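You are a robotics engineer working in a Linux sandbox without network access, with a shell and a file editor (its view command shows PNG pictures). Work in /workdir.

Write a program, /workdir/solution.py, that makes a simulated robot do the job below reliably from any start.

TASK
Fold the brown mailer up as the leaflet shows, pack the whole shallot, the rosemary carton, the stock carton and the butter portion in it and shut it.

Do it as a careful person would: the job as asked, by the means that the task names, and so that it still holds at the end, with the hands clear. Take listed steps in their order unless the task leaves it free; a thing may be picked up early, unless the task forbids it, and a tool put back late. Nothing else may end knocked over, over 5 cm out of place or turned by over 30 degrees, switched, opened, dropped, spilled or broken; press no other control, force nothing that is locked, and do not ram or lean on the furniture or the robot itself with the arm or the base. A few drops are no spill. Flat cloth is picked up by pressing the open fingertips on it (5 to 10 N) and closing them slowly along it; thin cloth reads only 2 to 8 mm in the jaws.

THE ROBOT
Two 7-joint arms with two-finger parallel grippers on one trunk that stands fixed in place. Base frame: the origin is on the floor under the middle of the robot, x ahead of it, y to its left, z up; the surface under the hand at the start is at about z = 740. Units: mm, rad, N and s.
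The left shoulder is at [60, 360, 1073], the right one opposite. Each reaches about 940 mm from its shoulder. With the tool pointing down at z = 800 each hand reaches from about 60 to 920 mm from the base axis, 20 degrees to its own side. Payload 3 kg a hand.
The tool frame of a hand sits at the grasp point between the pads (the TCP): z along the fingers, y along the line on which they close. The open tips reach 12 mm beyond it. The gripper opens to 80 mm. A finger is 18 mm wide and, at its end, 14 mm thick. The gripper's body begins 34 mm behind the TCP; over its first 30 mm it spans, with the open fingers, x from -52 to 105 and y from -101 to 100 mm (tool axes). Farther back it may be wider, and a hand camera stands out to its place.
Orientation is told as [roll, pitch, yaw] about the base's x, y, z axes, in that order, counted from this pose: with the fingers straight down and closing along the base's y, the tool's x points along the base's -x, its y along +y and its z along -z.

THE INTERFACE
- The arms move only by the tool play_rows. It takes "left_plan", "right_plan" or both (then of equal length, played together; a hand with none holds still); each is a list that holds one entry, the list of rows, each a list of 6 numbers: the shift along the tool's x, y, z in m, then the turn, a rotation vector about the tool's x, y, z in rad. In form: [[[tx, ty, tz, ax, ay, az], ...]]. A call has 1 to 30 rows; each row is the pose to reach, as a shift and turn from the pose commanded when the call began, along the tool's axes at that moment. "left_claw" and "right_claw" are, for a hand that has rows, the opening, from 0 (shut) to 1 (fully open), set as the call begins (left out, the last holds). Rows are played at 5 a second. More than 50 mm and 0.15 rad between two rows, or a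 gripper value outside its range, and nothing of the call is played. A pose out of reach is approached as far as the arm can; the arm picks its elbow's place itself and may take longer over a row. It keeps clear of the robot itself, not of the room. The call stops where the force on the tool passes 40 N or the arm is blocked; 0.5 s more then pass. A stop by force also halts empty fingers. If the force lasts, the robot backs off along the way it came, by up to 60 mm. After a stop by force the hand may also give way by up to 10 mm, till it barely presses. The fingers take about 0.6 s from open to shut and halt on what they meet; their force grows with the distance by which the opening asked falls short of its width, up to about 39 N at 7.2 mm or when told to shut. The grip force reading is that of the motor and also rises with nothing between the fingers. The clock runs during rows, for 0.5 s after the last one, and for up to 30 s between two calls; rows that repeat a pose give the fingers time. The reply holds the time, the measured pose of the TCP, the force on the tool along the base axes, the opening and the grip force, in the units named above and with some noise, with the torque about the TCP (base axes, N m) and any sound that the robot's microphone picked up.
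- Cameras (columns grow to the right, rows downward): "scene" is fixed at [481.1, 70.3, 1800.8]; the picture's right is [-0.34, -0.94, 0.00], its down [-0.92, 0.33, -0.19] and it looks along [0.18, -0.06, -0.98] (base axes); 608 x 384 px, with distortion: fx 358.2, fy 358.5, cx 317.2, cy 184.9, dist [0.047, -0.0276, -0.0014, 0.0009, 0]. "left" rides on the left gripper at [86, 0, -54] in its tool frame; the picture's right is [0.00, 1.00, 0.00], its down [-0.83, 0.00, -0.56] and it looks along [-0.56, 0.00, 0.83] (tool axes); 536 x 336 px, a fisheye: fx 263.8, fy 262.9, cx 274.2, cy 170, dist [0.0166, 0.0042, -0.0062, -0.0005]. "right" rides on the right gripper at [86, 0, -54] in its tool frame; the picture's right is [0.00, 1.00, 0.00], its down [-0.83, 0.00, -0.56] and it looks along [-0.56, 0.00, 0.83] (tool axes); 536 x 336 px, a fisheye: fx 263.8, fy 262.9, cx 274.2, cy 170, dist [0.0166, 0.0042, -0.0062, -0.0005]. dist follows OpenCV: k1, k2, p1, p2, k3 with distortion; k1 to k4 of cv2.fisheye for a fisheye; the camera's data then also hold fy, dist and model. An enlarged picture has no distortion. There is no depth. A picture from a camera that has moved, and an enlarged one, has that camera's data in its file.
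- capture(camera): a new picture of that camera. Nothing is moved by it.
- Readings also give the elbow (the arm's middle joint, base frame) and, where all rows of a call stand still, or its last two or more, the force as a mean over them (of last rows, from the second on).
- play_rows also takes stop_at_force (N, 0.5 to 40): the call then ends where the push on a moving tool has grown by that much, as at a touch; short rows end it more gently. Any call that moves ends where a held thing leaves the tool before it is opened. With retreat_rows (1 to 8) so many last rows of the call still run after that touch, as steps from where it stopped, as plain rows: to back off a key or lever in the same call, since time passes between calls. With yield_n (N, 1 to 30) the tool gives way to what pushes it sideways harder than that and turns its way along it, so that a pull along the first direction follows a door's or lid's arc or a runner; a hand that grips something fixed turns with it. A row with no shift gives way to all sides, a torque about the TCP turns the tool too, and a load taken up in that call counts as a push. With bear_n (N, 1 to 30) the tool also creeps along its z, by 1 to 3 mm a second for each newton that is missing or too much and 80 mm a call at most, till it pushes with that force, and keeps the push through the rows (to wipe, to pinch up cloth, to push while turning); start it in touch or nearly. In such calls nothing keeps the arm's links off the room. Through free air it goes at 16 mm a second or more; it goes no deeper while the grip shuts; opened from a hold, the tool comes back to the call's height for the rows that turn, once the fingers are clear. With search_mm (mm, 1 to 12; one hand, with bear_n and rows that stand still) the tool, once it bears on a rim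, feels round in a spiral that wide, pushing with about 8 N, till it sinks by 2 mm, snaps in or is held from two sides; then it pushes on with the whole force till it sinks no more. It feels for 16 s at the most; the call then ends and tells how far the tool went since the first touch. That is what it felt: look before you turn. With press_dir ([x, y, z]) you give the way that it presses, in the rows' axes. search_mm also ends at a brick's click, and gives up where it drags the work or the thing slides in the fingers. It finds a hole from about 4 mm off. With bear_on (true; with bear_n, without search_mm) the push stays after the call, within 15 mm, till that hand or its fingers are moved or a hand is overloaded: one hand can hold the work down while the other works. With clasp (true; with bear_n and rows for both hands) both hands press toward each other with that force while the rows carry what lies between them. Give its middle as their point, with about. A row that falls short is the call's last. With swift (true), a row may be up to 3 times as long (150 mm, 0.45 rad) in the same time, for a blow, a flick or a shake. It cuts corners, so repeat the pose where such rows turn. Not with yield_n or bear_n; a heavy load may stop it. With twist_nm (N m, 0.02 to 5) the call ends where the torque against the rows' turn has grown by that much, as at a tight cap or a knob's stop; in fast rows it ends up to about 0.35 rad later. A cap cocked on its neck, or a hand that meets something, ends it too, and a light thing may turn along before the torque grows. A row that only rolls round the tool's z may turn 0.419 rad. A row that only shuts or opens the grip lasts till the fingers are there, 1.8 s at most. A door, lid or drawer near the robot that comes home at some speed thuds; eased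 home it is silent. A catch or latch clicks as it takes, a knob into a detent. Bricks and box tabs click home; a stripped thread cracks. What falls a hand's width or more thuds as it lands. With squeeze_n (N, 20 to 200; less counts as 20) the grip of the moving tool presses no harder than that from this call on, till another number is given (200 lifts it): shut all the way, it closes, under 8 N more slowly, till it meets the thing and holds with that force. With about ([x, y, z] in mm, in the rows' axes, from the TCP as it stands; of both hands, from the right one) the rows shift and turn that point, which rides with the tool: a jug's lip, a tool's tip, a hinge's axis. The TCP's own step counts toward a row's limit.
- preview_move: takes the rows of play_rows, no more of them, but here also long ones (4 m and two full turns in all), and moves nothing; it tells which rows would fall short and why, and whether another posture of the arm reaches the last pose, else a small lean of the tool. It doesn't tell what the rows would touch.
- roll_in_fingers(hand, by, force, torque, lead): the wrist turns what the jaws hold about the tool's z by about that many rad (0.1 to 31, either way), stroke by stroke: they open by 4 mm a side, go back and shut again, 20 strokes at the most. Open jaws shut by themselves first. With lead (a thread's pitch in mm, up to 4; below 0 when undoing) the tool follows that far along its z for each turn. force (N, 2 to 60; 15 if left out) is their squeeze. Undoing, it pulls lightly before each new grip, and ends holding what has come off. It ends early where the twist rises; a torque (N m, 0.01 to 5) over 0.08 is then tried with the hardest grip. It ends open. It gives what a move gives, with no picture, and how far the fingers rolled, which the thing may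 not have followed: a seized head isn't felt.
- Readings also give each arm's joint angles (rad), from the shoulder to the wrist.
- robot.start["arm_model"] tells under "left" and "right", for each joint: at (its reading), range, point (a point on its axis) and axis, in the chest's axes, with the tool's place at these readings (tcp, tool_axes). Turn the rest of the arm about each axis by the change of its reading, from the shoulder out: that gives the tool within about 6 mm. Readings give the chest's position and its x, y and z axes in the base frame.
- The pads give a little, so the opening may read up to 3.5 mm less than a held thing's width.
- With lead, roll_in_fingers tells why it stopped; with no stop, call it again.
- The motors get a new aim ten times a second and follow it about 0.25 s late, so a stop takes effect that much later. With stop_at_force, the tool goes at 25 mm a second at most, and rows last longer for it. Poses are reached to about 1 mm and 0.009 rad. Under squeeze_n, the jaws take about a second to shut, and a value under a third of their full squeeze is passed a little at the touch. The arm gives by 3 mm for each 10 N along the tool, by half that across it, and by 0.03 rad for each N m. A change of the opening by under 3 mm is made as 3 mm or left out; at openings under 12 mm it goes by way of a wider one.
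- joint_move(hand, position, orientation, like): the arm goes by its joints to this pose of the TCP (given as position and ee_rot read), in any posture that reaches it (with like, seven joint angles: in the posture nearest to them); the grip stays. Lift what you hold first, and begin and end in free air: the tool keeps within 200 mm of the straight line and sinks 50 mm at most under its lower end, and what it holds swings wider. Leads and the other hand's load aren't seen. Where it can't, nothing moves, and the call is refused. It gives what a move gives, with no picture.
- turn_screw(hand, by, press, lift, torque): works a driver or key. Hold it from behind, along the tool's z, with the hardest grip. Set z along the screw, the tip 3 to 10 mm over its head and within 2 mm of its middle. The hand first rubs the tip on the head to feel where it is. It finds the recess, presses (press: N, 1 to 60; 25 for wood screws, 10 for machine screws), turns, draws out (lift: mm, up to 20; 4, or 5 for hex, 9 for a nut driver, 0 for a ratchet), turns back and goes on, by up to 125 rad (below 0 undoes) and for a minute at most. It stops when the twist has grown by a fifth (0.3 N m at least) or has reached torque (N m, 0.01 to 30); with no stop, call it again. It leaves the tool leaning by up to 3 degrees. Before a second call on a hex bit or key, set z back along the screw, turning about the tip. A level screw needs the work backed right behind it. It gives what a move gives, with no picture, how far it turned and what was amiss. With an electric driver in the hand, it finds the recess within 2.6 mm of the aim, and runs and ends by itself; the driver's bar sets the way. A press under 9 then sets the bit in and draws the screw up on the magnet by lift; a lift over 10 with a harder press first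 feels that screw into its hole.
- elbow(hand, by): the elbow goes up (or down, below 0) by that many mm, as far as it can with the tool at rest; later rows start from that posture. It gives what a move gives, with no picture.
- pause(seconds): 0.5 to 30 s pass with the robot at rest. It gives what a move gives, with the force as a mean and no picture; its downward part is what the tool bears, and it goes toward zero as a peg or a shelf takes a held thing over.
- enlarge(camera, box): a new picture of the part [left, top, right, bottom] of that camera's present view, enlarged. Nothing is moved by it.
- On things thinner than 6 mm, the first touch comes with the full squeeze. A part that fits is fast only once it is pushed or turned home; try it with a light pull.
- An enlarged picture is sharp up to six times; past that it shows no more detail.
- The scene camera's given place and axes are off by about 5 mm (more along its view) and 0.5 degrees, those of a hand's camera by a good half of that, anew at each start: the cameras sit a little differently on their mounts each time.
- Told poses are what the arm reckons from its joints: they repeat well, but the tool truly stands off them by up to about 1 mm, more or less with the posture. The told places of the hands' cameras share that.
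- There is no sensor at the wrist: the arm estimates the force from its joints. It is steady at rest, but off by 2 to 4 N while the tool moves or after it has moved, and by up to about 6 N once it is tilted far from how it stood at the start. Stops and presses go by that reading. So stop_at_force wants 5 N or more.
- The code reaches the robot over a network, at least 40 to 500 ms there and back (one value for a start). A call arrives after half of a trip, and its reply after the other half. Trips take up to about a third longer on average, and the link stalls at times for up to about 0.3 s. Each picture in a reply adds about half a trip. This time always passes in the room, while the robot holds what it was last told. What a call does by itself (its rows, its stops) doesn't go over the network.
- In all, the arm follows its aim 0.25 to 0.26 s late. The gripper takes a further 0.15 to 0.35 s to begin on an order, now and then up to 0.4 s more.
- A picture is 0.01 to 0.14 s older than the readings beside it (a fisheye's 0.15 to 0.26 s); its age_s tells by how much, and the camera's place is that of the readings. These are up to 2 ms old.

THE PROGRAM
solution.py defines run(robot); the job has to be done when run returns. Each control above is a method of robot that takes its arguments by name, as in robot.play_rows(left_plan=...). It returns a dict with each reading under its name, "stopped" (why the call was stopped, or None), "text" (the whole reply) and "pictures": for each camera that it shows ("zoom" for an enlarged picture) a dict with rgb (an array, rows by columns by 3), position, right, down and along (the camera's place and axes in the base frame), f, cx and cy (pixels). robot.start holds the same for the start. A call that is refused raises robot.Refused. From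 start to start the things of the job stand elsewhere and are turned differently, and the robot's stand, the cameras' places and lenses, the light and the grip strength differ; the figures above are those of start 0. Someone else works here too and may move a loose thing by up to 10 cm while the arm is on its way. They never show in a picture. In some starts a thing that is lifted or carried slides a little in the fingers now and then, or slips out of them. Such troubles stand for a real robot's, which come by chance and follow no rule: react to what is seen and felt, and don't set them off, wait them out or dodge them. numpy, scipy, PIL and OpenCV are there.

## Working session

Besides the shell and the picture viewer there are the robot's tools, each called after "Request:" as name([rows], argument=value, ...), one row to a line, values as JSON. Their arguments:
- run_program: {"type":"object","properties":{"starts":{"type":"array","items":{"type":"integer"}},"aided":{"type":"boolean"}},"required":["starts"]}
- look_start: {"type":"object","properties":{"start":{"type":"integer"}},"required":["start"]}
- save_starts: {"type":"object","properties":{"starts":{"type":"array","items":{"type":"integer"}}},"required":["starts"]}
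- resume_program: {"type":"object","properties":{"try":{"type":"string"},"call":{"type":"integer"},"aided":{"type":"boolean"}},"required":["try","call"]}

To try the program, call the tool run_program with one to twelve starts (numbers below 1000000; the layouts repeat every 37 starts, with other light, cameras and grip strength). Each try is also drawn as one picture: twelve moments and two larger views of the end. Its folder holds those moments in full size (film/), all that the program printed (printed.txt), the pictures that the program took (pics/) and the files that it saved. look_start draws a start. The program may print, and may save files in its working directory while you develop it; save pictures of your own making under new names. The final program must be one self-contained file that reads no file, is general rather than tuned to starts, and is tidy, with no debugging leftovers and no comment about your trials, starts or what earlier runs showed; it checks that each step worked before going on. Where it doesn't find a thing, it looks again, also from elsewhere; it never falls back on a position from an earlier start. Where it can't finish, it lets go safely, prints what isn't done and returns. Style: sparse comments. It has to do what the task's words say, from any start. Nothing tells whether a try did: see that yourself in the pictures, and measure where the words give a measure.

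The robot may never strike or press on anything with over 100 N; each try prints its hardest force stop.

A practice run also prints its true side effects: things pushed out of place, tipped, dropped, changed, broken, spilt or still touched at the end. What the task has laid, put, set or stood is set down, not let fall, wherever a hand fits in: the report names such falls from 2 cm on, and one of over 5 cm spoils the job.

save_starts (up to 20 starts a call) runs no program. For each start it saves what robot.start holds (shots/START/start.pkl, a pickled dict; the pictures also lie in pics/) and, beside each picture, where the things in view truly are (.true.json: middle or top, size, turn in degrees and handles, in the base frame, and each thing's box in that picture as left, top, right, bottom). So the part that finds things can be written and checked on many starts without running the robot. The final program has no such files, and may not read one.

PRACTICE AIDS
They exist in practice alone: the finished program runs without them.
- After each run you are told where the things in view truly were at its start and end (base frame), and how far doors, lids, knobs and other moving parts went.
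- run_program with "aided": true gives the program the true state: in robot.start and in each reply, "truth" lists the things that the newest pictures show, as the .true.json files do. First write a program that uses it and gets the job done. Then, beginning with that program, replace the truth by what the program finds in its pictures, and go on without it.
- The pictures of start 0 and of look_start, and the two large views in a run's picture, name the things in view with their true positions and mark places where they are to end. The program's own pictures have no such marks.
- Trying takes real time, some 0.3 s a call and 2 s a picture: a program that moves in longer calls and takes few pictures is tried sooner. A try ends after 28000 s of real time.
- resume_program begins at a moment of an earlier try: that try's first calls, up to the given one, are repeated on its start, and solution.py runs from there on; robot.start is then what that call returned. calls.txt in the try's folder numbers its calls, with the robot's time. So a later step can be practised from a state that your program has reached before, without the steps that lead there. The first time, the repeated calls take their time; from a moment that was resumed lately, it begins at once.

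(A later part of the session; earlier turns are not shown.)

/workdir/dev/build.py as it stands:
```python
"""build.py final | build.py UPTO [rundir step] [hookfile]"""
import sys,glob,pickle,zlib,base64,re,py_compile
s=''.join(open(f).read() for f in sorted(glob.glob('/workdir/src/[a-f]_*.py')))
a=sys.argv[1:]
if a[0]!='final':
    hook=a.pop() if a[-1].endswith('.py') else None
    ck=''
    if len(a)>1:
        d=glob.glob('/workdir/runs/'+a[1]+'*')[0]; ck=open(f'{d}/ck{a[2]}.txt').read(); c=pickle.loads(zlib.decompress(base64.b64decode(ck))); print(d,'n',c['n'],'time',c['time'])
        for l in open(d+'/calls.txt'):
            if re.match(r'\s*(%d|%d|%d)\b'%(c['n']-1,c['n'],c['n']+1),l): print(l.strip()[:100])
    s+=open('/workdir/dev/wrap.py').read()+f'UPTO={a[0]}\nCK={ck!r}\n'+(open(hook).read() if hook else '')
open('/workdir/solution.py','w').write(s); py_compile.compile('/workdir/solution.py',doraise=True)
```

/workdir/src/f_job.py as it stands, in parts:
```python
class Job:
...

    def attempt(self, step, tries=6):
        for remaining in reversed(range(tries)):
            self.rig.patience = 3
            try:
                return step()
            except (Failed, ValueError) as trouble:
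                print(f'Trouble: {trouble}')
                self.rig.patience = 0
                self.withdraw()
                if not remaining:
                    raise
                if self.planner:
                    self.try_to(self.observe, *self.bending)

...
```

```bash
cd /workdir; sed -n 328,550p src/f_job.py
```

```text
        largest = blobs == 1 + np.bincount(blobs, minlength=2)[1:].argmax()
        return cells[largest & (4 * largest.sum() > 0.2 * np.prod(GOODS[name][:2])), :2]

    def locate(self, hand, name):
        """The height and the spots of a grocery in or beside the mailer, from two views; None if it is not there."""
        views = [self.peer(hand, -u * hand.side, -40) for u in (40, 160)]
        found = []
        for z in range(12, 100, 3):
            pair = [self.cover(view, name, z, 260, -140) for view in views]
            if all(map(len, pair)):
                found.append((norm(near_part(pair[0]) - near_part(pair[1])), z, np.concatenate(pair)))
        miss, z, covered = min(found, key=lambda entry: entry[0], default=(np.inf, 0, 0))
        return (z, covered) if miss < 20 else None

    def retrieve(self, name):
        """Brings a grocery that has gone astray back to where it can be taken as usual."""
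        self.packed.discard(name)
        hand = self.hands[int(self.items[name]['y'] < 0)]
        for _ in range(4):
            place = self.locate(hand, name)
            u, v = place[1].mean(0) if place else (np.inf, 0)
            if abs(u) > 222:
                self.rest(hand)
                self.items[name] = self.find(name)
            elif abs(u) > 112 or v < -80:
                if u * hand.side > 0:
                    self.rest(hand)
                    hand = hand.other
                self.slide_out(hand, u, v)
                continue
            elif place[0] > 45 or abs(u) < 60 and self.fetched.count(name) < 2:
                self.fetched.append(name)
                self.fetch(hand, name, *place)
            else:
                self.rest(hand)
                self.packed.add(name)
                self.fetched.append(name)
            return self.astray.discard(name)
        raise Failed(f'the {name} lies too close to the mailer')

    def slide_out(self, hand, u, v):
        """Presses the fingertips on what lies beside the mailer, and draws it away from the wall."""
        s = -hand.side
        u = s * max(abs(u), 143 if v > -80 else 0)
        hand.travel(self.M @ [tip(u, v, 290, 270), tip(u, v, 25, 270), tip(s * 255, v, 25, 270)], 0, (0, 20))
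        self.work({hand: tip(u, v, 95, 270)}, hold=1)
        if self.work({hand: tip(u, v, 19, 270)}, speed=4, stop_at_force=6):
            hand.move(pose(self.M[:3, 0] * (s * 255 - u)) @ hand.aim, speed=3, bear_n=7)
            hand.aim = hand.at()
        hand.move(up(hand.aim, 90))
        hand.rise(300)

    def fetch(self, hand, name, z, covered):
        """Takes a grocery out of the mailer by its near part, and sets it down where it came from."""
        item = self.items[name]
        u, v = near_part(covered)
        du, dv = np.linalg.eigh(np.cov(covered.T))[1][:, 1]
        twist = np.clip(wrap(np.degrees(np.arctan2(-du, dv)), 180), -25, 25)
        v = min(v, 12 - 1.5 * abs(twist))
        opening = GOODS[name][1] + 16
        low = max(z - 8, 68 if abs(u) + opening / 2 > 98 else 20.5)

        def at(height):
            return tip(u, v, height, 270 + twist)
        self.work({hand: [tip(u, -40, 290, 270), at(200), at(max(z + 25, 75))]}, opening=opening, hold=1)
        if self.work({hand: at(low)}, speed=4, hold=1, stop_at_force=7):
            hand.move(up(hand.aim, 1.5), hold=1)
        grasp = inv(frame_of(item)) @ grips(item, max(GOODS[name][0] / 2 - 22, 0))[0]
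        self.take(hand, name, grasp, GOODS[name][1:])
        self.work({hand: [at(160), up(beside_box(hand.side), 55)]}, speed=15)
        self.set_down(hand, item)

    def in_hand(self, hand):
        """How far off its middle the grocery is held, by where its near end is seen."""
        name = hand.holds
        lines = grid(range(-10, 85), (-4, 0, 4), [11 if name == 'shallot' else 24]).reshape(-1, 3, 3)
        view, points = self.view(hand.name), moved(hand.at(), lines)
        table = np.convolve(view.shows(points, 'table').all(1), np.ones(8))[:len(lines)]
        shown = view.shows(points, name) & (np.maximum.accumulate(table) < 8)[:, None]
        if shown.sum() < 9:
            raise Failed(f'the {name} is not seen in the hand')
        return GOODS[name][0] / 2 - np.percentile(lines[shown, 0], 99)

    # The front and back walls

    def raise_front(self):
        self.bending = ['front']
        if self.angle('front') > 40:
            return
        for distance in range(0, 240, 40):
            M = self.M @ pose([0, distance, 0])
            plan = self.planner.front(M)
            drag = plan and self.planner.drag(M, 55)
            shove = drag and distance and self.planner.shove(self.M, distance)
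            if drag and (shove or not distance):
                break
        else:
            raise Failed('the front wall is out of reach')
        self.clear_way([self.M] + drag[2][:25])
        if shove:
            self.shove(shove, distance)
            plan = self.planner.front(self.M) or plan
        hand, u, facing, swivel = plan
        self.stand_aside(hand)
        hand.other.travel(self.M @ [presser(u, 15, 110), presser(u, 15, 0)], 80, [swivel])
        self.work({hand.other: presser(u, 15, 14)}, hold=2)
        hand.other.press(self.M @ presser(u, 15, -3.5), self.M[:3, :3] @ [0, 3, 17])
        hand.travel(self.M @ ploughing(u, facing), 0)
        self.confirm()
        if self.angle('front') < 12:
            self.lift_edge(hand, u, facing)
        self.work({hand: [pusher(u, facing, -142, 20), pusher(u, facing, -140, 4)]}, speed=10, hold=1)
        self.work({hand: [plough(u, facing, angle) for angle in range(15, 96, 4)]})
        self.rig.pause(10)
        self.work({hand: [plough(u, facing, angle) for angle in (85, 75, 65)]
                   + [pusher(u, facing, -124, 45, 12), pusher(u, facing, -130, 110)]}, speed=15)
        self.work({hand.other: [presser(u, 15, 20), presser(u, 60, 130)]}, hold=1)
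        self.check('front', 55, 40)
        self.withdraw()

    def lift_edge(self, hand, u, facing):
        """Lifts the flat front wall by the friction of a fingertip on its edge, so that it stays a little open."""
        self.work({hand: [pusher(u, facing, -145, 25), pusher(u, facing, -139, 8)]}, speed=15)
        self.work({hand: pusher(u, facing, -139, 2.5)}, speed=2, hold=2)
        floor = 0.7 + hand.aim[2, 3] - hand.at()[2, 3]
        self.work({hand: [pusher(u, facing, -139, floor), pusher(u, facing, -137, floor)]}, speed=2, hold=1)
        width = 63 - hand.feel(self.M @ pusher(u, facing, -132, floor), self.M[:3, 1], 3)
        arc = [(-69 - (width - 3 - 0.3 * min(angle, 6)) * cos(angle), floor + width * sin(angle))
               for angle in range(2, 41, 2)]
        self.work({hand: [pusher(u, facing, v, z) for v, z in arc]}, hold=1)
        self.work({hand: pusher(u, facing, -150, 45)}, speed=10)

    def shove(self, plan, distance):
        def move(*points, **options):
            self.work({hand: [pusher(u, facing, v, z) for v, z in points]
                       for hand, (u, facing, _) in plan.items()}, **options)
        for hand, (u, facing, swivel) in plan.items():
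            hand.travel(self.M @ [pusher(u, facing, -80, 90), pusher(u, facing, distance - 65, 0)], 0, [swivel])
        self.confirm()
        move((-75, 20), (-75, 0.8), speed=10, hold=1)
        move((distance - 65, 0.8), speed=8)
        move((distance - 80, 10), (distance - 80, 130), hold=1)
        self.box = placed_at(self.box, self.M @ pose([0, distance, 0]))
        self.confirm()
        self.withdraw()

    def slope(self):
        """The angle at which the front wall is gripped: any lower, the hand would meet the table."""
        return max(self.angle('front'), 53)

    def pinch(self, hand, grip_at, onward, height=170, swivels=SWIVELS):
        """Takes the front wall between the fingers."""
        start = grip_at(self.slope())
        hand.travel([self.M @ hover(start, height), self.M @ start, *onward], 32, swivels)
        self.work({hand: hover(start, 140)}, hold=1)
        self.confirm()
        grip = grip_at(self.slope())
        self.work({hand: back(grip, 40)}, opening=32 + 2.2 * (self.slope() - self.angle('front')))
        self.work({hand: grip}, speed=12, hold=1)
        hand.grip(0, 5, squeeze_n=200)
        if not 1.5 < hand.width() < 6:
            raise Failed('missed the front wall')
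        hand.holds, self.box['front'] = 'mailer', self.slope()

    def unpinch(self, hand, grip_at, angle):
        self.work({hand: grip_at(angle)}, speed=5, spin=4)
        self.box['front'], hand.holds = angle, None
        hand.grip(26, 3)
        self.work({hand: hover(grip_at(angle), 140)}, hold=1)

    def drag(self, hand, s, places):
        """Slides the pinched mailer through the places, with its front wall upright."""
        grip = front_grip(s, 88)
        self.work({hand: [front_grip(s, angle) for angle in np.linspace(self.angle('front'), 88, 4)]}, spin=5)
        shift = inv(places[0]) @ self.M
        path = [up(M @ blend(shift, np.eye(4), t) @ grip, 3) for M, t in zip(places, np.linspace(0, 1, len(places)))]
        try:
            hand.move(path + [places[-1] @ grip], speed=18, spin=4.5, hold=1)
        finally:
            self.box = placed_at(self.box, hand.aim @ inv(grip))

    def near(self, goal, distance, angle):
        return np.less(apart(self.M, goal), (distance, angle)).all()

    def raise_back(self):
        self.bending = ['front', 'back']
        hand = self.lead.other
        if not self.near(self.planner.bench(hand), 20, 7):
            plan = self.planner.drag(self.M, self.slope())
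            if not plan:
                raise Failed('the mailer cannot be brought within reach')
            dragger, s, places, hand = plan
            self.lead = hand.other
            self.clear_way(places[:25])
            self.stand_aside(dragger.other)
            self.pinch(dragger, lambda angle: front_grip(s, angle), dragging(s, places, 60),
                       320 if self.angle('back') else 170)
            self.drag(dragger, s, places)
            self.unpinch(dragger, lambda angle: front_grip(s, angle), 60)
            self.observe('front')
            self.withdraw()
            if not self.near(self.planner.bench(hand), 20, 7):
                raise Failed('the mailer has not followed the hand')
        s, helper = hand.side, hand.other

        def swing(*keys):
            self.work({hand: [hinged(s, *key) for key in steps(keys, 5)]}, speed=12, spin=4.6)
        self.pinch(hand, lambda angle: front_grip(s, angle),
                   self.M @ [hinged(s, 45, 55, 4), hinged(s, 138, 15, 7), hinged(s, 0, 70, 0), hinged(s, 0, 127, 0)])
        if self.angle('back') < 50:
            self.work({hand: front_grip(s, 55)}, speed=5, spin=4)
            if self.angle('back') < 20:
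                helper.travel(self.M @ [presser(0, 308, 120), presser(0, 308, 0)], 80, (0, 20))
                self.box['front'] = 55
                self.confirm()
                self.work({helper: presser(0, 308, 12)})
                self.work({helper: presser(0, 308, -4)}, speed=2, hold=1)
            swing((0, 55, 0), (10, 60, 2), (20, 65, 4), (45, 55, 4), (70, 28, 4), (87, 12, 7))
            if self.angle('back') < 20:
                self.work({helper: [presser(0, 310, 20), presser(0, 370, 140)]})
            self.stand_aside(helper)
            self.box['back'] = 30
            swing((87, 12, 7), (110, 15, 7), (125, 15, 7), (138, 15, 7))
```

```bash
cd /workdir; sed -i 's/def attempt(self, step, tries=6)/def attempt(self, step, tries=8)/' src/f_job.py; cp -r src src_bak_2205; python3 dev/mock.py 14 99 2>&1 | tail -15; python3 dev/build.py final; wc solution.py; grep -n -i -E "truth|open\(|pickle|debug|start [0-9]" solution.py; python3 -m pyflakes solution.py 2>&1 | head
```

```text
Traceback (most recent call last):
  File "/workdir/dev/mock.py", line 114, in <module>
    for i in eval(sys.argv[1]): mock(i,int(sys.argv[2]),len(sys.argv)>3)
             ~~~~^^^^^^^^^^^^^
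TypeError: 'int' object is not iterable
 2014 11564 94943 solution.py
python3.13: No module named pyflakes
```

```bash
cd /workdir; python3 dev/mock.py [14] 99 2>&1 | tail -15; python3 dev/build.py final; wc solution.py; head -40 solution.py
```

```text
start 14
   park stock cpu0.6 [542, -242, 177] [500, -364, 0]
   park rosemary cpu0.6 [400, 329, 86] [440, 376, 0]
   park butter cpu0.6 [343, -152, 111] [392, -376, 0]
   front right -38 0
   raise the front wall t=181 n=67 sw=11 pics=13 {'slack': (-7, 'rq6@raise_front:442'), 'hand': (9, '@raise_front:440')}
   drag right 1 -34 [ 480. -120.]
   drag left -1 0 [485.   0.]
   fold in a front ear t=530 n=183 sw=32 pics=41 {'slack': (5, 'lq4@rest:69<let_go:601')}
   roll and lock a side wall t=674 n=239 sw=37 pics=49 {'slack': (4, 'rq4@rest:69<let_go:601'), 'hand': (34, '@raise_side:671<fold_side:631')}
   roll and lock a side wall t=766 n=277 sw=39 pics=57 {'hand': (24, '@fold_side:645')}
   pack the rosemary t=856 n=319 sw=44 pics=65 {'slack': (-10, 'lq1@put_in:308<pack:280')}
 2014 11564 94943 solution.py
"""Fold the mailer, pack the four groceries and shut it."""
import re

import cv2
import numpy as np
from numpy.linalg import inv, norm
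from scipy.spatial.transform import Rotation

TABLE = 740.0
CARD = 3.2
SIDE = {'left': 1, 'right': -1}
DOWN = np.diag([-1.0, 1.0, -1.0])


class Failed(Exception):
    """A step could not be completed."""


# Geometry: millimetres and degrees, poses as 4 x 4 matrices.

def cos(a):
    return np.cos(np.radians(a))


def sin(a):
    return np.sin(np.radians(a))


def wrap(a, period=360):
    return (a + period / 2) % period - period / 2


def turn(x=0.0, y=0.0, z=0.0):
    return cv2.Rodrigues(np.radians([float(x), float(y), float(z)]))[0]


def turn_of(R):
    return Rotation.from_matrix(R).as_rotvec(degrees=True)
```

Request:
run_program(starts=[111,112,113,114,115,116,117,118,119,120])

```text
start 111: the program ran to its end; ended at 1174 s after 539 calls; force stops 0; side effects: none; picture: runs/098_start111/film.png
truly, at the start (base frame, mm): brown mailer middle [540.0, 45.0, 742.0], turned 157.0 degrees; whole shallot middle [436.0, 274.0, 755.0], turned -157.0 degrees; brown mailer inside top [539.0, 41.0, 743.0], turned 157.0 degrees; rosemary carton middle [722.0, 196.0, 751.0], turned 0.0 degrees; stock carton middle [484.0, -410.0, 751.0], turned -32.0 degrees; butter portion middle [678.0, -366.0, 751.0], turned 178.0 degrees; brown mailer left lid wing middle [575.0, -187.0, 742.0], turned to 0.0 degrees (shut 90.0, open 0.0); brown mailer left back ear middle [628.0, -99.0, 742.0], turned to -0.0 degrees (shut 90.0, open 0.0); brown mailer lid middle [464.0, -139.0, 742.0], turned to -0.0 degrees (shut 90.0, open 0.0); brown mailer tuck flap middle [427.0, -227.0, 742.0], turned to 0.0 degrees (shut 90.0, open 0.0); brown mailer back wall middle [502.0, -48.0, 742.0], turned to 0.0 degrees (shut 90.0, open 0.0); brown mailer left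 outer wall middle [670.0, -9.0, 742.0], turned to 0.0 degrees (shut 90.0, open 0.0); brown mailer left wall top middle [702.0, -22.0, 742.0], turned to -0.0 degrees (shut 90.0, open 0.0); brown mailer front wall middle [579.0, 138.0, 742.0], turned to -0.0 degrees (shut 90.0, open 0.0); brown mailer left inner wall middle [733.0, -35.0, 742.0], turned to -0.0 degrees (shut 90.0, open 0.0); brown mailer left front ear middle [704.0, 85.0, 742.0], turned to -0.0 degrees (shut 90.0, open 0.0)
truly, at the end (base frame, mm): brown mailer middle [482.0, 0.0, 741.0], turned -91.0 degrees; whole shallot middle [448.0, -4.0, 758.0], turned -147.0 degrees; brown mailer inside top [486.0, 0.0, 743.0], turned -91.0 degrees; rosemary carton middle [490.0, 48.0, 754.0], turned -1.0 degrees; butter portion middle [512.0, -13.0, 754.0], turned 179.0 degrees; brown mailer left wall top middle [484.0, 105.0, 805.0], turned to 80.3 degrees (shut 90.0, open 0.0); brown mailer right wall top middle [481.0, -106.0, 805.0], turned to 88.7 degrees (shut 90.0, open 0.0); decaf pod middle [482.0, 520.0, 762.0], turned 60.0 degrees; brown mailer left outer wall middle [484.0, 108.0, 773.0], turned to 89.6 degrees (shut 90.0, open 0.0); brown mailer right outer wall middle [481.0, -109.0, 773.0], turned to 89.6 degrees (shut 90.0, open 0.0); brown mailer left lid wing middle [482.0, 96.0, 780.0], turned to 92.6 degrees (shut 90.0, open 0.0); brown mailer left front ear middle [445.0, 105.0, 772.0], turned to 89.6 degrees (shut 90.0, open 0.0); brown mailer left inner wall middle [484.0, 101.0, 775.0], turned to 98.9 degrees (shut 90.0, open 0.0); brown mailer right lid wing middle [480.0, -95.0, 780.0], turned to 94.5 degrees (shut 90.0, open 0.0); brown mailer right front ear middle [443.0,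 -105.0, 772.0], turned to 89.6 degrees (shut 90.0, open 0.0); brown mailer right inner wall middle [481.0, -102.0, 774.0], turned to 90.6 degrees (shut 90.0, open 0.0)
truly, parts that move: brown mailer left lid wing turns from 90 (shut) to 0 (open) degrees: 0 at the start, -0.1 to 156.2 on the way, 92.6 at the end; brown mailer left back ear turns from 90 (shut) to 0 (open) degrees: -0 at the start, -0 to 138.3 on the way, 89.6 at the end; brown mailer lid turns from 90 (shut) to 0 (open) degrees: -0 at the start, -1.6 to 89.6 on the way, 89.6 at the end; brown mailer tuck flap turns from 90 (shut) to 0 (open) degrees: 0 at the start, -0.1 to 111.8 on the way, 90 at the end; brown mailer back wall turns from 90 (shut) to 0 (open) degrees: 0 at the start, 0 to 136.7 on the way, 91 at the end; brown mailer left outer wall turns from 90 (shut) to 0 (open) degrees: 0 at the start, 0 to 90.4 on the way, 89.6 at the end; brown mailer left wall top turns from 90 (shut) to 0 (open) degrees: -0 at the start, -0.2 to 98.6 on the way, 80.3 at the end; brown mailer front wall turns from 90 (shut) to 0 (open) degrees: -0 at the start, -0 to 126.4 on the way, 89.4 at the end
Trouble: the hand met something beside the butter
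Trouble: stopped in row 6 (left hand): the held thing left the tool; the commanded pose is now the measured one
The mailer is folded, packed and shut.

start 112: the program ran to its end; ended at 1174 s after 557 calls; force stops 2, the hardest at 40 N; side effects: none; picture: runs/098_start112/film.png
truly, at the start (base frame, mm): brown mailer middle [496.0, 154.0, 742.0], turned -120.0 degrees; whole shallot middle [331.0, 360.0, 755.0], turned -51.0 degrees; brown mailer inside top [499.0, 152.0, 743.0], turned -120.0 degrees; rosemary carton middle [703.0, 419.0, 751.0], turned -87.0 degrees; stock carton middle [458.0, -287.0, 751.0], turned 17.0 degrees; butter portion middle [640.0, -271.0, 751.0], turned 4.0 degrees; brown mailer left inner wall middle [601.0, 335.0, 742.0], turned to -0.0 degrees (shut 90.0, open 0.0); brown mailer left wall top middle [583.0, 305.0, 742.0], turned to -0.0 degrees (shut 90.0, open 0.0); brown mailer left outer wall middle [566.0, 275.0, 742.0], turned to 0.0 degrees (shut 90.0, open 0.0); brown mailer left front ear middle [478.0, 322.0, 742.0], turned to -0.0 degrees (shut 90.0, open 0.0); brown mailer left back ear middle [650.0, 222.0, 742.0], turned to -0.0 degrees (shut 90.0, open 0.0); brown mailer front wall middle [409.0, 204.0, 742.0], turned to -0.0 degrees (shut 90.0, open 0.0); brown mailer left lid wing middle [730.0, 158.0, 742.0], turned to 0.0 degrees (shut 90.0, open 0.0); brown mailer right lid wing middle [609.0, -51.0, 742.0], turned to 0.0 degrees (shut 90.0, open 0.0); brown mailer back wall middle [583.0, 104.0, 742.0], turned to 0.0 degrees (shut 90.0, open 0.0); brown mailer tuck flap middle [751.0, 6.0, 742.0], turned to 0.0 degrees (shut 90.0, open 0.0)
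truly, at the end (base frame, mm): brown mailer middle [495.0, 1.0, 741.0], turned -91.0 degrees; whole shallot middle [466.0, -1.0, 758.0], turned 37.0 degrees; brown mailer inside top [499.0, 1.0, 743.0], turned -91.0 degrees; rosemary carton middle [503.0, 50.0, 754.0], turned 0.0 degrees; stock carton middle [485.0, -53.0, 754.0], turned 0.0 degrees; butter portion middle [524.0, -11.0, 754.0], turned -1.0 degrees; rosemary seedling middle [455.0, -470.0, 791.0], turned -90.0 degrees; purple basil seedling middle [550.0, -470.0, 791.0], turned -90.0 degrees; golden thyme seedling middle [360.0, -470.0, 791.0], turned -90.0 degrees; brown mailer left wall top middle [496.0, 106.0, 805.0], turned to 87.8 degrees (shut 90.0, open 0.0); brown mailer right wall top middle [494.0, -104.0, 805.0], turned to 80.5 degrees (shut 90.0, open 0.0); brown mailer left outer wall middle [496.0, 110.0, 773.0], turned to 89.6 degrees (shut 90.0, open 0.0); brown mailer left front ear middle [458.0, 107.0, 772.0], turned to 89.6 degrees (shut 90.0, open 0.0); brown mailer right outer wall middle [494.0, -107.0, 773.0], turned to 89.6 degrees (shut 90.0, open 0.0); brown mailer left lid wing middle [495.0, 97.0, 780.0], turned to 93.5 degrees (shut 90.0, open 0.0); brown mailer left inner wall middle [496.0, 103.0, 774.0], turned to 91.6 degrees (shut 90.0, open 0.0)
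truly, parts that move: brown mailer left inner wall turns from 90 (shut) to 0 (open) degrees: -0 at the start, -0 to 113.4 on the way, 91.6 at the end; brown mailer left wall top turns from 90 (shut) to 0 (open) degrees: -0 at the start, -0 to 98.5 on the way, 87.8 at the end; brown mailer left outer wall turns from 90 (shut) to 0 (open) degrees: 0 at the start, -1.2 to 92 on the way, 89.6 at the end; brown mailer left front ear turns from 90 (shut) to 0 (open) degrees: -0 at the start, -0 to 140.1 on the way, 89.6 at the end; brown mailer left back ear turns from 90 (shut) to 0 (open) degrees: -0 at the start, -0 to 139 on the way, 89.6 at the end; brown mailer front wall turns from 90 (shut) to 0 (open) degrees: -0 at the start, -0 to 126.4 on the way, 89.4 at the end; brown mailer left lid wing turns from 90 (shut) to 0 (open) degrees: 0 at the start, 0 to 158.2 on the way, 93.5 at the end; brown mailer right lid wing turns from 90 (shut) to 0 (open) degrees: 0 at the start, -0.1 to 156.6 on the way, 89 at the end
Trouble: stopped in row 6 (left hand): the held thing left the tool; the commanded pose is now the measured one
The mailer is folded, packed and shut.

start 113: the program ran to its end; ended at 1258 s after 629 calls; force stops 3, the hardest at 42 N; side effects: none; picture: runs/098_start113/film.png
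truly, at the start (base frame, mm): brown mailer middle [454.0, -10.0, 742.0], turned -111.0 degrees; whole shallot middle [430.0, 252.0, 755.0], turned -5.0 degrees; brown mailer inside top [458.0, -12.0, 743.0], turned -111.0 degrees; rosemary carton middle [629.0, 366.0, 751.0], turned 141.0 degrees; stock carton middle [574.0, -332.0, 751.0], turned -78.0 degrees; butter portion middle [371.0, -479.0, 751.0], turned 121.0 degrees; brown mailer right lid wing middle [598.0, -196.0, 742.0], turned to 0.0 degrees (shut 90.0, open 0.0); brown mailer right back ear middle [497.0, -173.0, 742.0], turned to -0.0 degrees (shut 90.0, open 0.0); brown mailer left inner wall middle [531.0, 184.0, 742.0], turned to -0.0 degrees (shut 90.0, open 0.0); brown mailer left wall top middle [518.0, 152.0, 742.0], turned to -0.0 degrees (shut 90.0, open 0.0); brown mailer left outer wall middle [505.0, 120.0, 742.0], turned to 0.0 degrees (shut 90.0, open 0.0); brown mailer lid middle [640.0, -83.0, 742.0], turned to -0.0 degrees (shut 90.0, open 0.0); brown mailer left back ear middle [596.0, 80.0, 742.0], turned to -0.0 degrees (shut 90.0, open 0.0); brown mailer tuck flap middle [729.0, -118.0, 742.0], turned to 0.0 degrees (shut 90.0, open 0.0); brown mailer right inner wall middle [378.0, -205.0, 742.0], turned to -0.0 degrees (shut 90.0, open 0.0); brown mailer right wall top middle [391.0, -173.0, 742.0], turned to -0.0 degrees (shut 90.0, open 0.0)
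truly, at the end (base frame, mm): brown mailer middle [443.0, -331.0, 756.0], turned -32.0 degrees; whole shallot middle [506.0, 363.0, 755.0], turned 0.0 degrees; brown mailer inside top [445.0, -327.0, 757.0], turned -32.0 degrees; rosemary carton middle [620.0, 376.0, 751.0], turned -180.0 degrees; stock carton middle [549.0, -364.0, 751.0], turned 0.0 degrees; butter portion middle [429.0, -437.0, 751.0], turned -178.0 degrees; brown mailer tuck flap middle [454.0, -259.0, 979.0], turned to 0.0 degrees (shut 90.0, open 0.0); brown mailer lid middle [465.0, -264.0, 885.0], turned to 0.4 degrees (shut 90.0, open 0.0); brown mailer right lid wing middle [566.0, -327.0, 902.0], turned to -0.4 degrees (shut 90.0, open 0.0); brown mailer right inner wall middle [537.0, -388.0, 835.0], turned to 79.2 degrees (shut 90.0, open 0.0); brown mailer left lid wing middle [362.0, -202.0, 871.0], turned to 0.1 degrees (shut 90.0, open 0.0); brown mailer right wall top middle [563.0, -404.0, 826.0], turned to 32.8 degrees (shut 90.0, open 0.0); brown mailer right back ear middle [549.0, -352.0, 799.0], turned to 87.9 degrees (shut 90.0, open 0.0); brown mailer back wall middle [476.0, -270.0, 787.0], turned to 90.8 degrees (shut 90.0, open 0.0); brown mailer right front ear middle [510.0, -417.0, 800.0], turned to 87.1 degrees (shut 90.0, open 0.0); brown mailer right outer wall middle [549.0, -396.0, 796.0], turned to 50.5 degrees (shut 90.0, open 0.0)
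truly, parts that move: brown mailer right lid wing turns from 90 (shut) to 0 (open) degrees: 0 at the start, -0.4 to 0.1 on the way, -0.4 at the end; brown mailer right back ear turns from 90 (shut) to 0 (open) degrees: -0 at the start, -0 to 139.4 on the way, 87.9 at the end; brown mailer left inner wall turns from 90 (shut) to 0 (open) degrees: -0 at the start, -0 to 112.5 on the way, 98.5 at the end; brown mailer left wall top turns from 90 (shut) to 0 (open) degrees: -0 at the start, -0 to 98.2 on the way, 80.7 at the end; brown mailer left outer wall turns from 90 (shut) to 0 (open) degrees: 0 at the start, -0.9 to 93.1 on the way, 89.6 at the end; brown mailer lid turns from 90 (shut) to 0 (open) degrees: -0 at the start, -0.6 to 2.4 on the way, 0.4 at the end; brown mailer left back ear turns from 90 (shut) to 0 (open) degrees: -0 at the start, -0 to 137.3 on the way, 89.6 at the end; brown mailer tuck flap turns from 90 (shut) to 0 (open) degrees: 0 at the start, -0.1 to 0 on the way, 0 at the end
Trouble: the tabs have not clicked
Trouble: the tabs have not clicked
Trouble: the mailer is not seen clearly
Trouble: the mailer is not seen clearly
Trouble: the mailer is not seen clearly
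Trouble: the mailer is not seen clearly
Trouble: the mailer is not seen clearly
Trouble: the mailer is not seen clearly
Trouble: the mailer is not seen clearly
Trouble: the mailer is not seen clearly
Trouble: the mailer is not seen clearly
Trouble: the mailer is not seen clearly
Trouble: the mailer is not seen clearly
Trouble: the mailer is not seen clearly
Trouble: the mailer is not seen clearly
Not done: roll and lock a side wall; pack the butter; pack the rosemary; pack the stock; pack the shallot; crease the tuck flap; fold in the lid wings; shut the lid

start 114: the program ran to its end; ended at 1096 s after 521 calls; force stops 0; side effects: none; picture: runs/098_start114/film.png
truly, at the start (base frame, mm): brown mailer middle [413.0, -94.0, 741.0], turned -76.0 degrees; whole shallot middle [450.0, 390.0, 755.0], turned 126.0 degrees; brown mailer inside top [417.0, -93.0, 743.0], turned -76.0 degrees; rosemary carton middle [673.0, 286.0, 751.0], turned -140.0 degrees; stock carton middle [358.0, -385.0, 751.0], turned -173.0 degrees; butter portion middle [736.0, -320.0, 751.0], turned -29.0 degrees; brown mailer right wall top middle [456.0, -263.0, 741.0], turned to 0.0 degrees (shut 90.0, open 0.0); brown mailer right outer wall middle [448.0, -229.0, 741.0], turned to 0.0 degrees (shut 90.0, open 0.0); brown mailer right inner wall middle [465.0, -296.0, 741.0], turned to 0.0 degrees (shut 90.0, open 0.0); brown mailer right back ear middle [543.0, -201.0, 741.0], turned to 0.0 degrees (shut 90.0, open 0.0); brown mailer right front ear middle [351.0, -250.0, 741.0], turned to -0.0 degrees (shut 90.0, open 0.0); brown mailer back wall middle [511.0, -69.0, 741.0], turned to -0.0 degrees (shut 90.0, open 0.0); brown mailer right lid wing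 middle [638.0, -161.0, 741.0], turned to 0.0 degrees (shut 90.0, open 0.0); brown mailer front wall middle [316.0, -118.0, 741.0], turned to 0.0 degrees (shut 90.0, open 0.0); brown mailer lid middle [606.0, -44.0, 741.0], turned to -0.0 degrees (shut 90.0, open 0.0); brown mailer left lid wing middle [579.0, 73.0, 741.0], turned to 0.0 degrees (shut 90.0, open 0.0)
truly, at the end (base frame, mm): brown mailer middle [494.0, -8.0, 741.0], turned -91.0 degrees; brown mailer inside top [498.0, -8.0, 743.0], turned -91.0 degrees; rosemary carton middle [502.0, 40.0, 754.0], turned 179.0 degrees; stock carton middle [483.0, -61.0, 754.0], turned 179.0 degrees; butter portion middle [523.0, -21.0, 754.0], turned -1.0 degrees; decaf pod middle [432.0, 470.0, 762.0], turned 60.0 degrees; brown mailer right wall top middle [492.0, -113.0, 805.0], turned to 85.2 degrees (shut 90.0, open 0.0); brown mailer left wall top middle [497.0, 97.0, 805.0], turned to 80.9 degrees (shut 90.0, open 0.0); dark roast pod middle [350.0, 470.0, 762.0], turned -40.0 degrees; brown mailer right outer wall middle [492.0, -117.0, 773.0], turned to 89.6 degrees (shut 90.0, open 0.0); brown mailer right lid wing middle [491.0, -104.0, 780.0], turned to 93.3 degrees (shut 90.0, open 0.0); brown mailer right inner wall middle [492.0, -110.0, 774.0], turned to 94.1 degrees (shut 90.0, open 0.0); brown mailer left outer wall middle [497.0, 100.0, 773.0], turned to 89.6 degrees (shut 90.0, open 0.0); brown mailer left front ear middle [459.0, 98.0, 772.0], turned to 89.6 degrees (shut 90.0, open 0.0); brown mailer left lid wing middle [495.0, 87.0, 780.0], turned to 93.7 degrees (shut 90.0, open 0.0); brown mailer left inner wall middle [497.0, 93.0, 775.0], turned to 98.3 degrees (shut 90.0, open 0.0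)
truly, parts that move: brown mailer right wall top turns from 90 (shut) to 0 (open) degrees: 0 at the start, 0 to 98.6 on the way, 85.2 at the end; brown mailer right outer wall turns from 90 (shut) to 0 (open) degrees: 0 at the start, -0.9 to 92.7 on the way, 89.6 at the end; brown mailer right inner wall turns from 90 (shut) to 0 (open) degrees: 0 at the start, 0 to 111.7 on the way, 94.1 at the end; brown mailer right back ear turns from 90 (shut) to 0 (open) degrees: 0 at the start, 0 to 138.9 on the way, 89.6 at the end; brown mailer right front ear turns from 90 (shut) to 0 (open) degrees: -0 at the start, -0 to 139.6 on the way, 89.6 at the end; brown mailer back wall turns from 90 (shut) to 0 (open) degrees: -0 at the start, -0 to 136.3 on the way, 91.1 at the end; brown mailer right lid wing turns from 90 (shut) to 0 (open) degrees: 0 at the start, 0 to 157.3 on the way, 93.3 at the end; brown mailer front wall turns from 90 (shut) to 0 (open) degrees: 0 at the start, 0 to 125.6 on the way, 89.3 at the end
The mailer is folded, packed and shut.

start 115: the program ran to its end; ended at 1053 s after 511 calls; force stops 0; side effects: none; picture: runs/098_start115/film.png
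truly, at the start (base frame, mm): brown mailer middle [421.0, -80.0, 742.0], turned -77.0 degrees; whole shallot middle [297.0, 252.0, 755.0], turned 99.0 degrees; brown mailer inside top [425.0, -79.0, 743.0], turned -77.0 degrees; rosemary carton middle [579.0, 259.0, 751.0], turned 64.0 degrees; stock carton middle [351.0, -477.0, 751.0], turned 61.0 degrees; butter portion middle [484.0, -396.0, 751.0], turned 87.0 degrees; brown mailer left lid wing middle [591.0, 82.0, 742.0], turned to 0.0 degrees (shut 90.0, open 0.0); brown mailer tuck flap middle [708.0, -14.0, 742.0], turned to 0.0 degrees (shut 90.0, open 0.0); brown mailer lid middle [616.0, -36.0, 742.0], turned to -0.0 degrees (shut 90.0, open 0.0); brown mailer right inner wall middle [468.0, -284.0, 742.0], turned to -0.0 degrees (shut 90.0, open 0.0); brown mailer left back ear middle [488.0, 75.0, 742.0], turned to -0.0 degrees (shut 90.0, open 0.0); brown mailer right wall top middle [460.0, -251.0, 742.0], turned to -0.0 degrees (shut 90.0, open 0.0); brown mailer right outer wall middle [452.0, -217.0, 742.0], turned to 0.0 degrees (shut 90.0, open 0.0); brown mailer right front ear middle [355.0, -235.0, 742.0], turned to -0.0 degrees (shut 90.0, open 0.0); brown mailer back wall middle [519.0, -58.0, 742.0], turned to 0.0 degrees (shut 90.0, open 0.0); brown mailer right back ear middle [548.0, -191.0, 742.0], turned to -0.0 degrees (shut 90.0, open 0.0)
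truly, at the end (base frame, mm): brown mailer middle [499.0, -11.0, 741.0], turned -94.0 degrees; whole shallot middle [463.0, -16.0, 758.0], turned -152.0 degrees; brown mailer inside top [503.0, -12.0, 743.0], turned -94.0 degrees; butter portion middle [527.0, -25.0, 754.0], turned -5.0 degrees; decaf pod middle [382.0, 420.0, 762.0], turned 60.0 degrees; brown mailer right wall top middle [491.0, -116.0, 805.0], turned to 83.5 degrees (shut 90.0, open 0.0); brown mailer left wall top middle [507.0, 93.0, 805.0], turned to 79.4 degrees (shut 90.0, open 0.0); brown mailer right outer wall middle [491.0, -120.0, 773.0], turned to 89.6 degrees (shut 90.0, open 0.0); brown mailer right lid wing middle [491.0, -107.0, 779.0], turned to 93.3 degrees (shut 90.0, open 0.0); brown mailer right inner wall middle [491.0, -113.0, 774.0], turned to 95.8 degrees (shut 90.0, open 0.0); dark roast pod middle [300.0, 420.0, 762.0], turned -40.0 degrees; dark roast pod middle [382.0, 500.0, 762.0], turned 10.0 degrees; brown mailer left front ear middle [469.0, 96.0, 772.0], turned to 89.6 degrees (shut 90.0, open 0.0); brown mailer left outer wall middle [507.0, 97.0, 773.0], turned to 89.7 degrees (shut 90.0, open 0.0); brown mailer left inner wall middle [507.0, 90.0, 775.0], turned to 99.8 degrees (shut 90.0, open 0.0); brown mailer left lid wing middle [506.0, 84.0, 779.0], turned to 93.8 degrees (shut 90.0, open 0.0)
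truly, parts that move: brown mailer left lid wing turns from 90 (shut) to 0 (open) degrees: 0 at the start, -3.3 to 158.5 on the way, 93.8 at the end; brown mailer tuck flap turns from 90 (shut) to 0 (open) degrees: 0 at the start, -0.1 to 113 on the way, 89.3 at the end; brown mailer lid turns from 90 (shut) to 0 (open) degrees: -0 at the start, -1.1 to 90.4 on the way, 90.3 at the end; brown mailer right inner wall turns from 90 (shut) to 0 (open) degrees: -0 at the start, -0 to 111.3 on the way, 95.8 at the end; brown mailer left back ear turns from 90 (shut) to 0 (open) degrees: -0 at the start, -0 to 141.9 on the way, 89.6 at the end; brown mailer right wall top turns from 90 (shut) to 0 (open) degrees: -0 at the start, -0 to 98 on the way, 83.5 at the end; brown mailer right outer wall turns from 90 (shut) to 0 (open) degrees: 0 at the start, -1 to 93.3 on the way, 89.6 at the end; brown mailer right front ear turns from 90 (shut) to 0 (open) degrees: -0 at the start, -0 to 141.2 on the way, 89.6 at the end
The mailer is folded, packed and shut.

start 116: the program ran to its end; ended at 1063 s after 566 calls; force stops 0; side effects: none; picture: runs/098_start116/film.png
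truly, at the start (base frame, mm): brown mailer middle [613.0, 9.0, 742.0], turned -172.0 degrees; whole shallot middle [640.0, 304.0, 755.0], turned -166.0 degrees; brown mailer inside top [614.0, 5.0, 743.0], turned -172.0 degrees; rosemary carton middle [480.0, 249.0, 751.0], turned -50.0 degrees; stock carton middle [588.0, -419.0, 751.0], turned 68.0 degrees; butter portion middle [448.0, -336.0, 751.0], turned 58.0 degrees; brown mailer front wall middle [599.0, 108.0, 742.0], turned to -0.0 degrees (shut 90.0, open 0.0); brown mailer right lid wing middle [523.0, -208.0, 742.0], turned to 0.0 degrees (shut 90.0, open 0.0); brown mailer left front ear middle [734.0, 126.0, 742.0], turned to -0.0 degrees (shut 90.0, open 0.0); brown mailer tuck flap middle [655.0, -283.0, 742.0], turned to 0.0 degrees (shut 90.0, open 0.0); brown mailer lid middle [642.0, -189.0, 742.0], turned to -0.0 degrees (shut 90.0, open 0.0); brown mailer right back ear middle [493.0, -109.0, 742.0], turned to -0.0 degrees (shut 90.0, open 0.0); brown mailer right front ear middle [465.0, 88.0, 742.0], turned to -0.0 degrees (shut 90.0, open 0.0); brown mailer left outer wall middle [752.0, 29.0, 742.0], turned to 0.0 degrees (shut 90.0, open 0.0); brown mailer left wall top middle [786.0, 34.0, 742.0], turned to -0.0 degrees (shut 90.0, open 0.0); brown mailer back wall middle [628.0, -91.0, 742.0], turned to 0.0 degrees (shut 90.0, open 0.0)
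truly, at the end (base frame, mm): brown mailer middle [477.0, 1.0, 741.0], turned -89.0 degrees; brown mailer inside top [481.0, 1.0, 743.0], turned -89.0 degrees; rosemary carton middle [483.0, 47.0, 754.0], turned 1.0 degrees; brown mailer left wall top middle [476.0, 106.0, 805.0], turned to 80.8 degrees (shut 90.0, open 0.0); brown mailer right wall top middle [479.0, -104.0, 805.0], turned to 83.9 degrees (shut 90.0, open 0.0); decaf pod middle [482.0, 520.0, 762.0], turned 60.0 degrees; brown mailer left outer wall middle [476.0, 109.0, 773.0], turned to 89.6 degrees (shut 90.0, open 0.0); brown mailer right outer wall middle [479.0, -108.0, 773.0], turned to 89.6 degrees (shut 90.0, open 0.0); brown mailer left lid wing middle [475.0, 96.0, 780.0], turned to 93.2 degrees (shut 90.0, open 0.0); brown mailer left inner wall middle [476.0, 102.0, 775.0], turned to 98.4 degrees (shut 90.0, open 0.0); brown mailer right lid wing middle [477.0, -95.0, 780.0], turned to 93.3 degrees (shut 90.0, open 0.0); brown mailer left front ear middle [437.0, 105.0, 772.0], turned to 89.6 degrees (shut 90.0, open 0.0); brown mailer right front ear middle [440.0, -105.0, 772.0], turned to 89.6 degrees (shut 90.0, open 0.0); brown mailer right inner wall middle [479.0, -101.0, 774.0], turned to 95.4 degrees (shut 90.0, open 0.0); brown mailer left back ear middle [513.0, 106.0, 771.0], turned to 89.6 degrees (shut 90.0, open 0.0); dark roast pod middle [400.0, 520.0, 762.0], turned -40.0 degrees
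truly, parts that move: brown mailer front wall turns from 90 (shut) to 0 (open) degrees: -0 at the start, -0 to 126.1 on the way, 89.2 at the end; brown mailer right lid wing turns from 90 (shut) to 0 (open) degrees: 0 at the start, -0.5 to 157.5 on the way, 93.3 at the end; brown mailer left front ear turns from 90 (shut) to 0 (open) degrees: -0 at the start, -0 to 143.1 on the way, 89.6 at the end; brown mailer tuck flap turns from 90 (shut) to 0 (open) degrees: 0 at the start, -0.1 to 108.8 on the way, 90.1 at the end; brown mailer lid turns from 90 (shut) to 0 (open) degrees: -0 at the start, -1.1 to 89.6 on the way, 89.6 at the end; brown mailer right back ear turns from 90 (shut) to 0 (open) degrees: -0 at the start, -0 to 139.3 on the way, 89.6 at the end; brown mailer right front ear turns from 90 (shut) to 0 (open) degrees: -0 at the start, -0 to 142.5 on the way, 89.6 at the end; brown mailer left outer wall turns from 90 (shut) to 0 (open) degrees: 0 at the start, 0 to 90.4 on the way, 89.6 at the end
Trouble: the side has slipped off the finger
Trouble: stopped in row 7 (left hand): the held thing left the tool; the commanded pose is now the measured one
The mailer is folded, packed and shut.

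start 117: the program ran to its end; ended at 1155 s after 527 calls; force stops 1, the hardest at 40 N; side effects: none; picture: runs/098_start117/film.png
truly, at the start (base frame, mm): brown mailer middle [585.0, 38.0, 742.0], turned 168.0 degrees; whole shallot middle [519.0, 366.0, 755.0], turned -156.0 degrees; brown mailer inside top [584.0, 34.0, 743.0], turned 168.0 degrees; rosemary carton middle [735.0, 367.0, 751.0], turned -27.0 degrees; stock carton middle [450.0, -368.0, 751.0], turned 53.0 degrees; butter portion middle [570.0, -367.0, 751.0], turned -47.0 degrees; brown mailer tuck flap middle [523.0, -250.0, 742.0], turned to 0.0 degrees (shut 90.0, open 0.0); brown mailer lid middle [543.0, -157.0, 742.0], turned to -0.0 degrees (shut 90.0, open 0.0); brown mailer right lid wing middle [425.0, -134.0, 742.0], turned to -0.0 degrees (shut 90.0, open 0.0); brown mailer left lid wing middle [661.0, -184.0, 742.0], turned to -0.0 degrees (shut 90.0, open 0.0); brown mailer back wall middle [564.0, -61.0, 742.0], turned to -0.0 degrees (shut 90.0, open 0.0); brown mailer right back ear middle [431.0, -31.0, 742.0], turned to -0.0 degrees (shut 90.0, open 0.0); brown mailer front wall middle [606.0, 136.0, 742.0], turned to -0.0 degrees (shut 90.0, open 0.0); brown mailer right front ear middle [473.0, 163.0, 742.0], turned to -0.0 degrees (shut 90.0, open 0.0); brown mailer left back ear middle [697.0, -88.0, 742.0], turned to -0.0 degrees (shut 90.0, open 0.0); brown mailer left front ear middle [739.0, 106.0, 742.0], turned to -0.0 degrees (shut 90.0, open 0.0)
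truly, at the end (base frame, mm): brown mailer middle [498.0, -2.0, 741.0], turned -94.0 degrees; whole shallot middle [463.0, -6.0, 758.0], turned -151.0 degrees; brown mailer inside top [502.0, -2.0, 743.0], turned -94.0 degrees; butter portion middle [527.0, -15.0, 754.0], turned -4.0 degrees; brown mailer right wall top middle [491.0, -107.0, 805.0], turned to 87.4 degrees (shut 90.0, open 0.0); brown mailer left wall top middle [506.0, 103.0, 805.0], turned to 74.5 degrees (shut 90.0, open 0.0); golden thyme seedling middle [460.0, -520.0, 791.0], turned -90.0 degrees; rosemary seedling middle [555.0, -520.0, 791.0], turned -90.0 degrees; brown mailer right outer wall middle [490.0, -110.0, 773.0], turned to 89.6 degrees (shut 90.0, open 0.0); brown mailer left front ear middle [468.0, 106.0, 772.0], turned to 89.6 degrees (shut 90.0, open 0.0); brown mailer right lid wing middle [490.0, -97.0, 780.0], turned to 93.6 degrees (shut 90.0, open 0.0); brown mailer right inner wall middle [491.0, -103.0, 774.0], turned to 92.0 degrees (shut 90.0, open 0.0); brown mailer left outer wall middle [507.0, 106.0, 773.0], turned to 89.8 degrees (shut 90.0, open 0.0); brown mailer right front ear middle [453.0, -104.0, 772.0], turned to 89.6 degrees (shut 90.0, open 0.0); brown mailer right back ear middle [528.0, -109.0, 771.0], turned to 89.6 degrees (shut 90.0, open 0.0); brown mailer left inner wall middle [506.0, 99.0, 775.0], turned to 104.6 degrees (shut 90.0, open 0.0)
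truly, parts that move: brown mailer tuck flap turns from 90 (shut) to 0 (open) degrees: 0 at the start, -0.1 to 112.5 on the way, 89.5 at the end; brown mailer lid turns from 90 (shut) to 0 (open) degrees: -0 at the start, -1.7 to 90.1 on the way, 90.1 at the end; brown mailer right lid wing turns from 90 (shut) to 0 (open) degrees: -0 at the start, -0 to 157.7 on the way, 93.6 at the end; brown mailer left lid wing turns from 90 (shut) to 0 (open) degrees: -0 at the start, -0 to 158.7 on the way, 94.2 at the end; brown mailer back wall turns from 90 (shut) to 0 (open) degrees: -0 at the start, -0 to 137.6 on the way, 90.8 at the end; brown mailer right back ear turns from 90 (shut) to 0 (open) degrees: -0 at the start, -1.5 to 142.2 on the way, 89.6 at the end; brown mailer front wall turns from 90 (shut) to 0 (open) degrees: -0 at the start, -0 to 126.5 on the way, 89.6 at the end; brown mailer right front ear turns from 90 (shut) to 0 (open) degrees: -0 at the start, -0 to 141.5 on the way, 89.6 at the end
The mailer is folded, packed and shut.

start 118: the program ran to its end; ended at 992 s after 513 calls; force stops 0; side effects: none; picture: runs/098_start118/film.png
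truly, at the start (base frame, mm): brown mailer middle [510.0, 35.0, 742.0], turned 164.0 degrees; whole shallot middle [355.0, 424.0, 755.0], turned -44.0 degrees; brown mailer inside top [509.0, 31.0, 743.0], turned 164.0 degrees; rosemary carton middle [453.0, 410.0, 751.0], turned -78.0 degrees; stock carton middle [328.0, -306.0, 751.0], turned 145.0 degrees; butter portion middle [455.0, -345.0, 751.0], turned -26.0 degrees; brown mailer lid middle [456.0, -157.0, 742.0], turned to -0.0 degrees (shut 90.0, open 0.0); brown mailer left lid wing middle [572.0, -192.0, 742.0], turned to 0.0 degrees (shut 90.0, open 0.0); brown mailer back wall middle [483.0, -62.0, 742.0], turned to 0.0 degrees (shut 90.0, open 0.0); brown mailer left back ear middle [614.0, -98.0, 742.0], turned to -0.0 degrees (shut 90.0, open 0.0); brown mailer tuck flap middle [430.0, -249.0, 742.0], turned to 0.0 degrees (shut 90.0, open 0.0); brown mailer right lid wing middle [339.0, -126.0, 742.0], turned to 0.0 degrees (shut 90.0, open 0.0); brown mailer left outer wall middle [645.0, -3.0, 742.0], turned to 0.0 degrees (shut 90.0, open 0.0); brown mailer right back ear middle [352.0, -23.0, 742.0], turned to -0.0 degrees (shut 90.0, open 0.0); brown mailer left wall top middle [679.0, -13.0, 742.0], turned to -0.0 degrees (shut 90.0, open 0.0); brown mailer left inner wall middle [712.0, -22.0, 742.0], turned to -0.0 degrees (shut 90.0, open 0.0)
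truly, at the end (base frame, mm): brown mailer middle [488.0, -4.0, 741.0], turned -92.0 degrees; stock carton middle [477.0, -57.0, 754.0], turned 178.0 degrees; butter portion middle [517.0, -16.0, 754.0], turned -2.0 degrees; brown mailer right wall top middle [485.0, -109.0, 805.0], turned to 89.6 degrees (shut 90.0, open 0.0); brown mailer left wall top middle [491.0, 101.0, 805.0], turned to 79.6 degrees (shut 90.0, open 0.0); brown mailer right outer wall middle [484.0, -113.0, 773.0], turned to 89.6 degrees (shut 90.0, open 0.0); brown mailer right lid wing middle [484.0, -100.0, 780.0], turned to 92.7 degrees (shut 90.0, open 0.0); decaf pod middle [432.0, 520.0, 762.0], turned 60.0 degrees; brown mailer right inner wall middle [485.0, -106.0, 774.0], turned to 89.7 degrees (shut 90.0, open 0.0); brown mailer left outer wall middle [491.0, 104.0, 773.0], turned to 89.7 degrees (shut 90.0, open 0.0); brown mailer right back ear middle [522.0, -111.0, 771.0], turned to 89.6 degrees (shut 90.0, open 0.0); brown mailer left lid wing middle [490.0, 91.0, 780.0], turned to 93.2 degrees (shut 90.0, open 0.0); brown mailer left inner wall middle [491.0, 97.0, 775.0], turned to 99.7 degrees (shut 90.0, open 0.0); brown mailer left back ear middle [529.0, 100.0, 771.0], turned to 89.6 degrees (shut 90.0, open 0.0); rosemary seedling middle [455.0, -570.0, 791.0], turned -90.0 degrees; dark roast pod middle [350.0, 520.0, 762.0], turned -40.0 degrees
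truly, parts that move: brown mailer lid turns from 90 (shut) to 0 (open) degrees: -0 at the start, -1.1 to 89.7 on the way, 89.7 at the end; brown mailer left lid wing turns from 90 (shut) to 0 (open) degrees: 0 at the start, -0.3 to 158 on the way, 93.2 at the end; brown mailer back wall turns from 90 (shut) to 0 (open) degrees: 0 at the start, 0 to 136.7 on the way, 91.1 at the end; brown mailer left back ear turns from 90 (shut) to 0 (open) degrees: -0 at the start, -0 to 139.4 on the way, 89.6 at the end; brown mailer tuck flap turns from 90 (shut) to 0 (open) degrees: 0 at the start, -0.1 to 112.7 on the way, 90 at the end; brown mailer right lid wing turns from 90 (shut) to 0 (open) degrees: 0 at the start, -0.6 to 160.2 on the way, 92.7 at the end; brown mailer left outer wall turns from 90 (shut) to 0 (open) degrees: 0 at the start, 0 to 90.4 on the way, 89.7 at the end; brown mailer right back ear turns from 90 (shut) to 0 (open) degrees: -0 at the start, -0 to 140.3 on the way, 89.6 at the end
The mailer is folded, packed and shut.

start 119: the program ran to its end; ended at 969 s after 533 calls; force stops 0; side effects: none; picture: runs/098_start119/film.png
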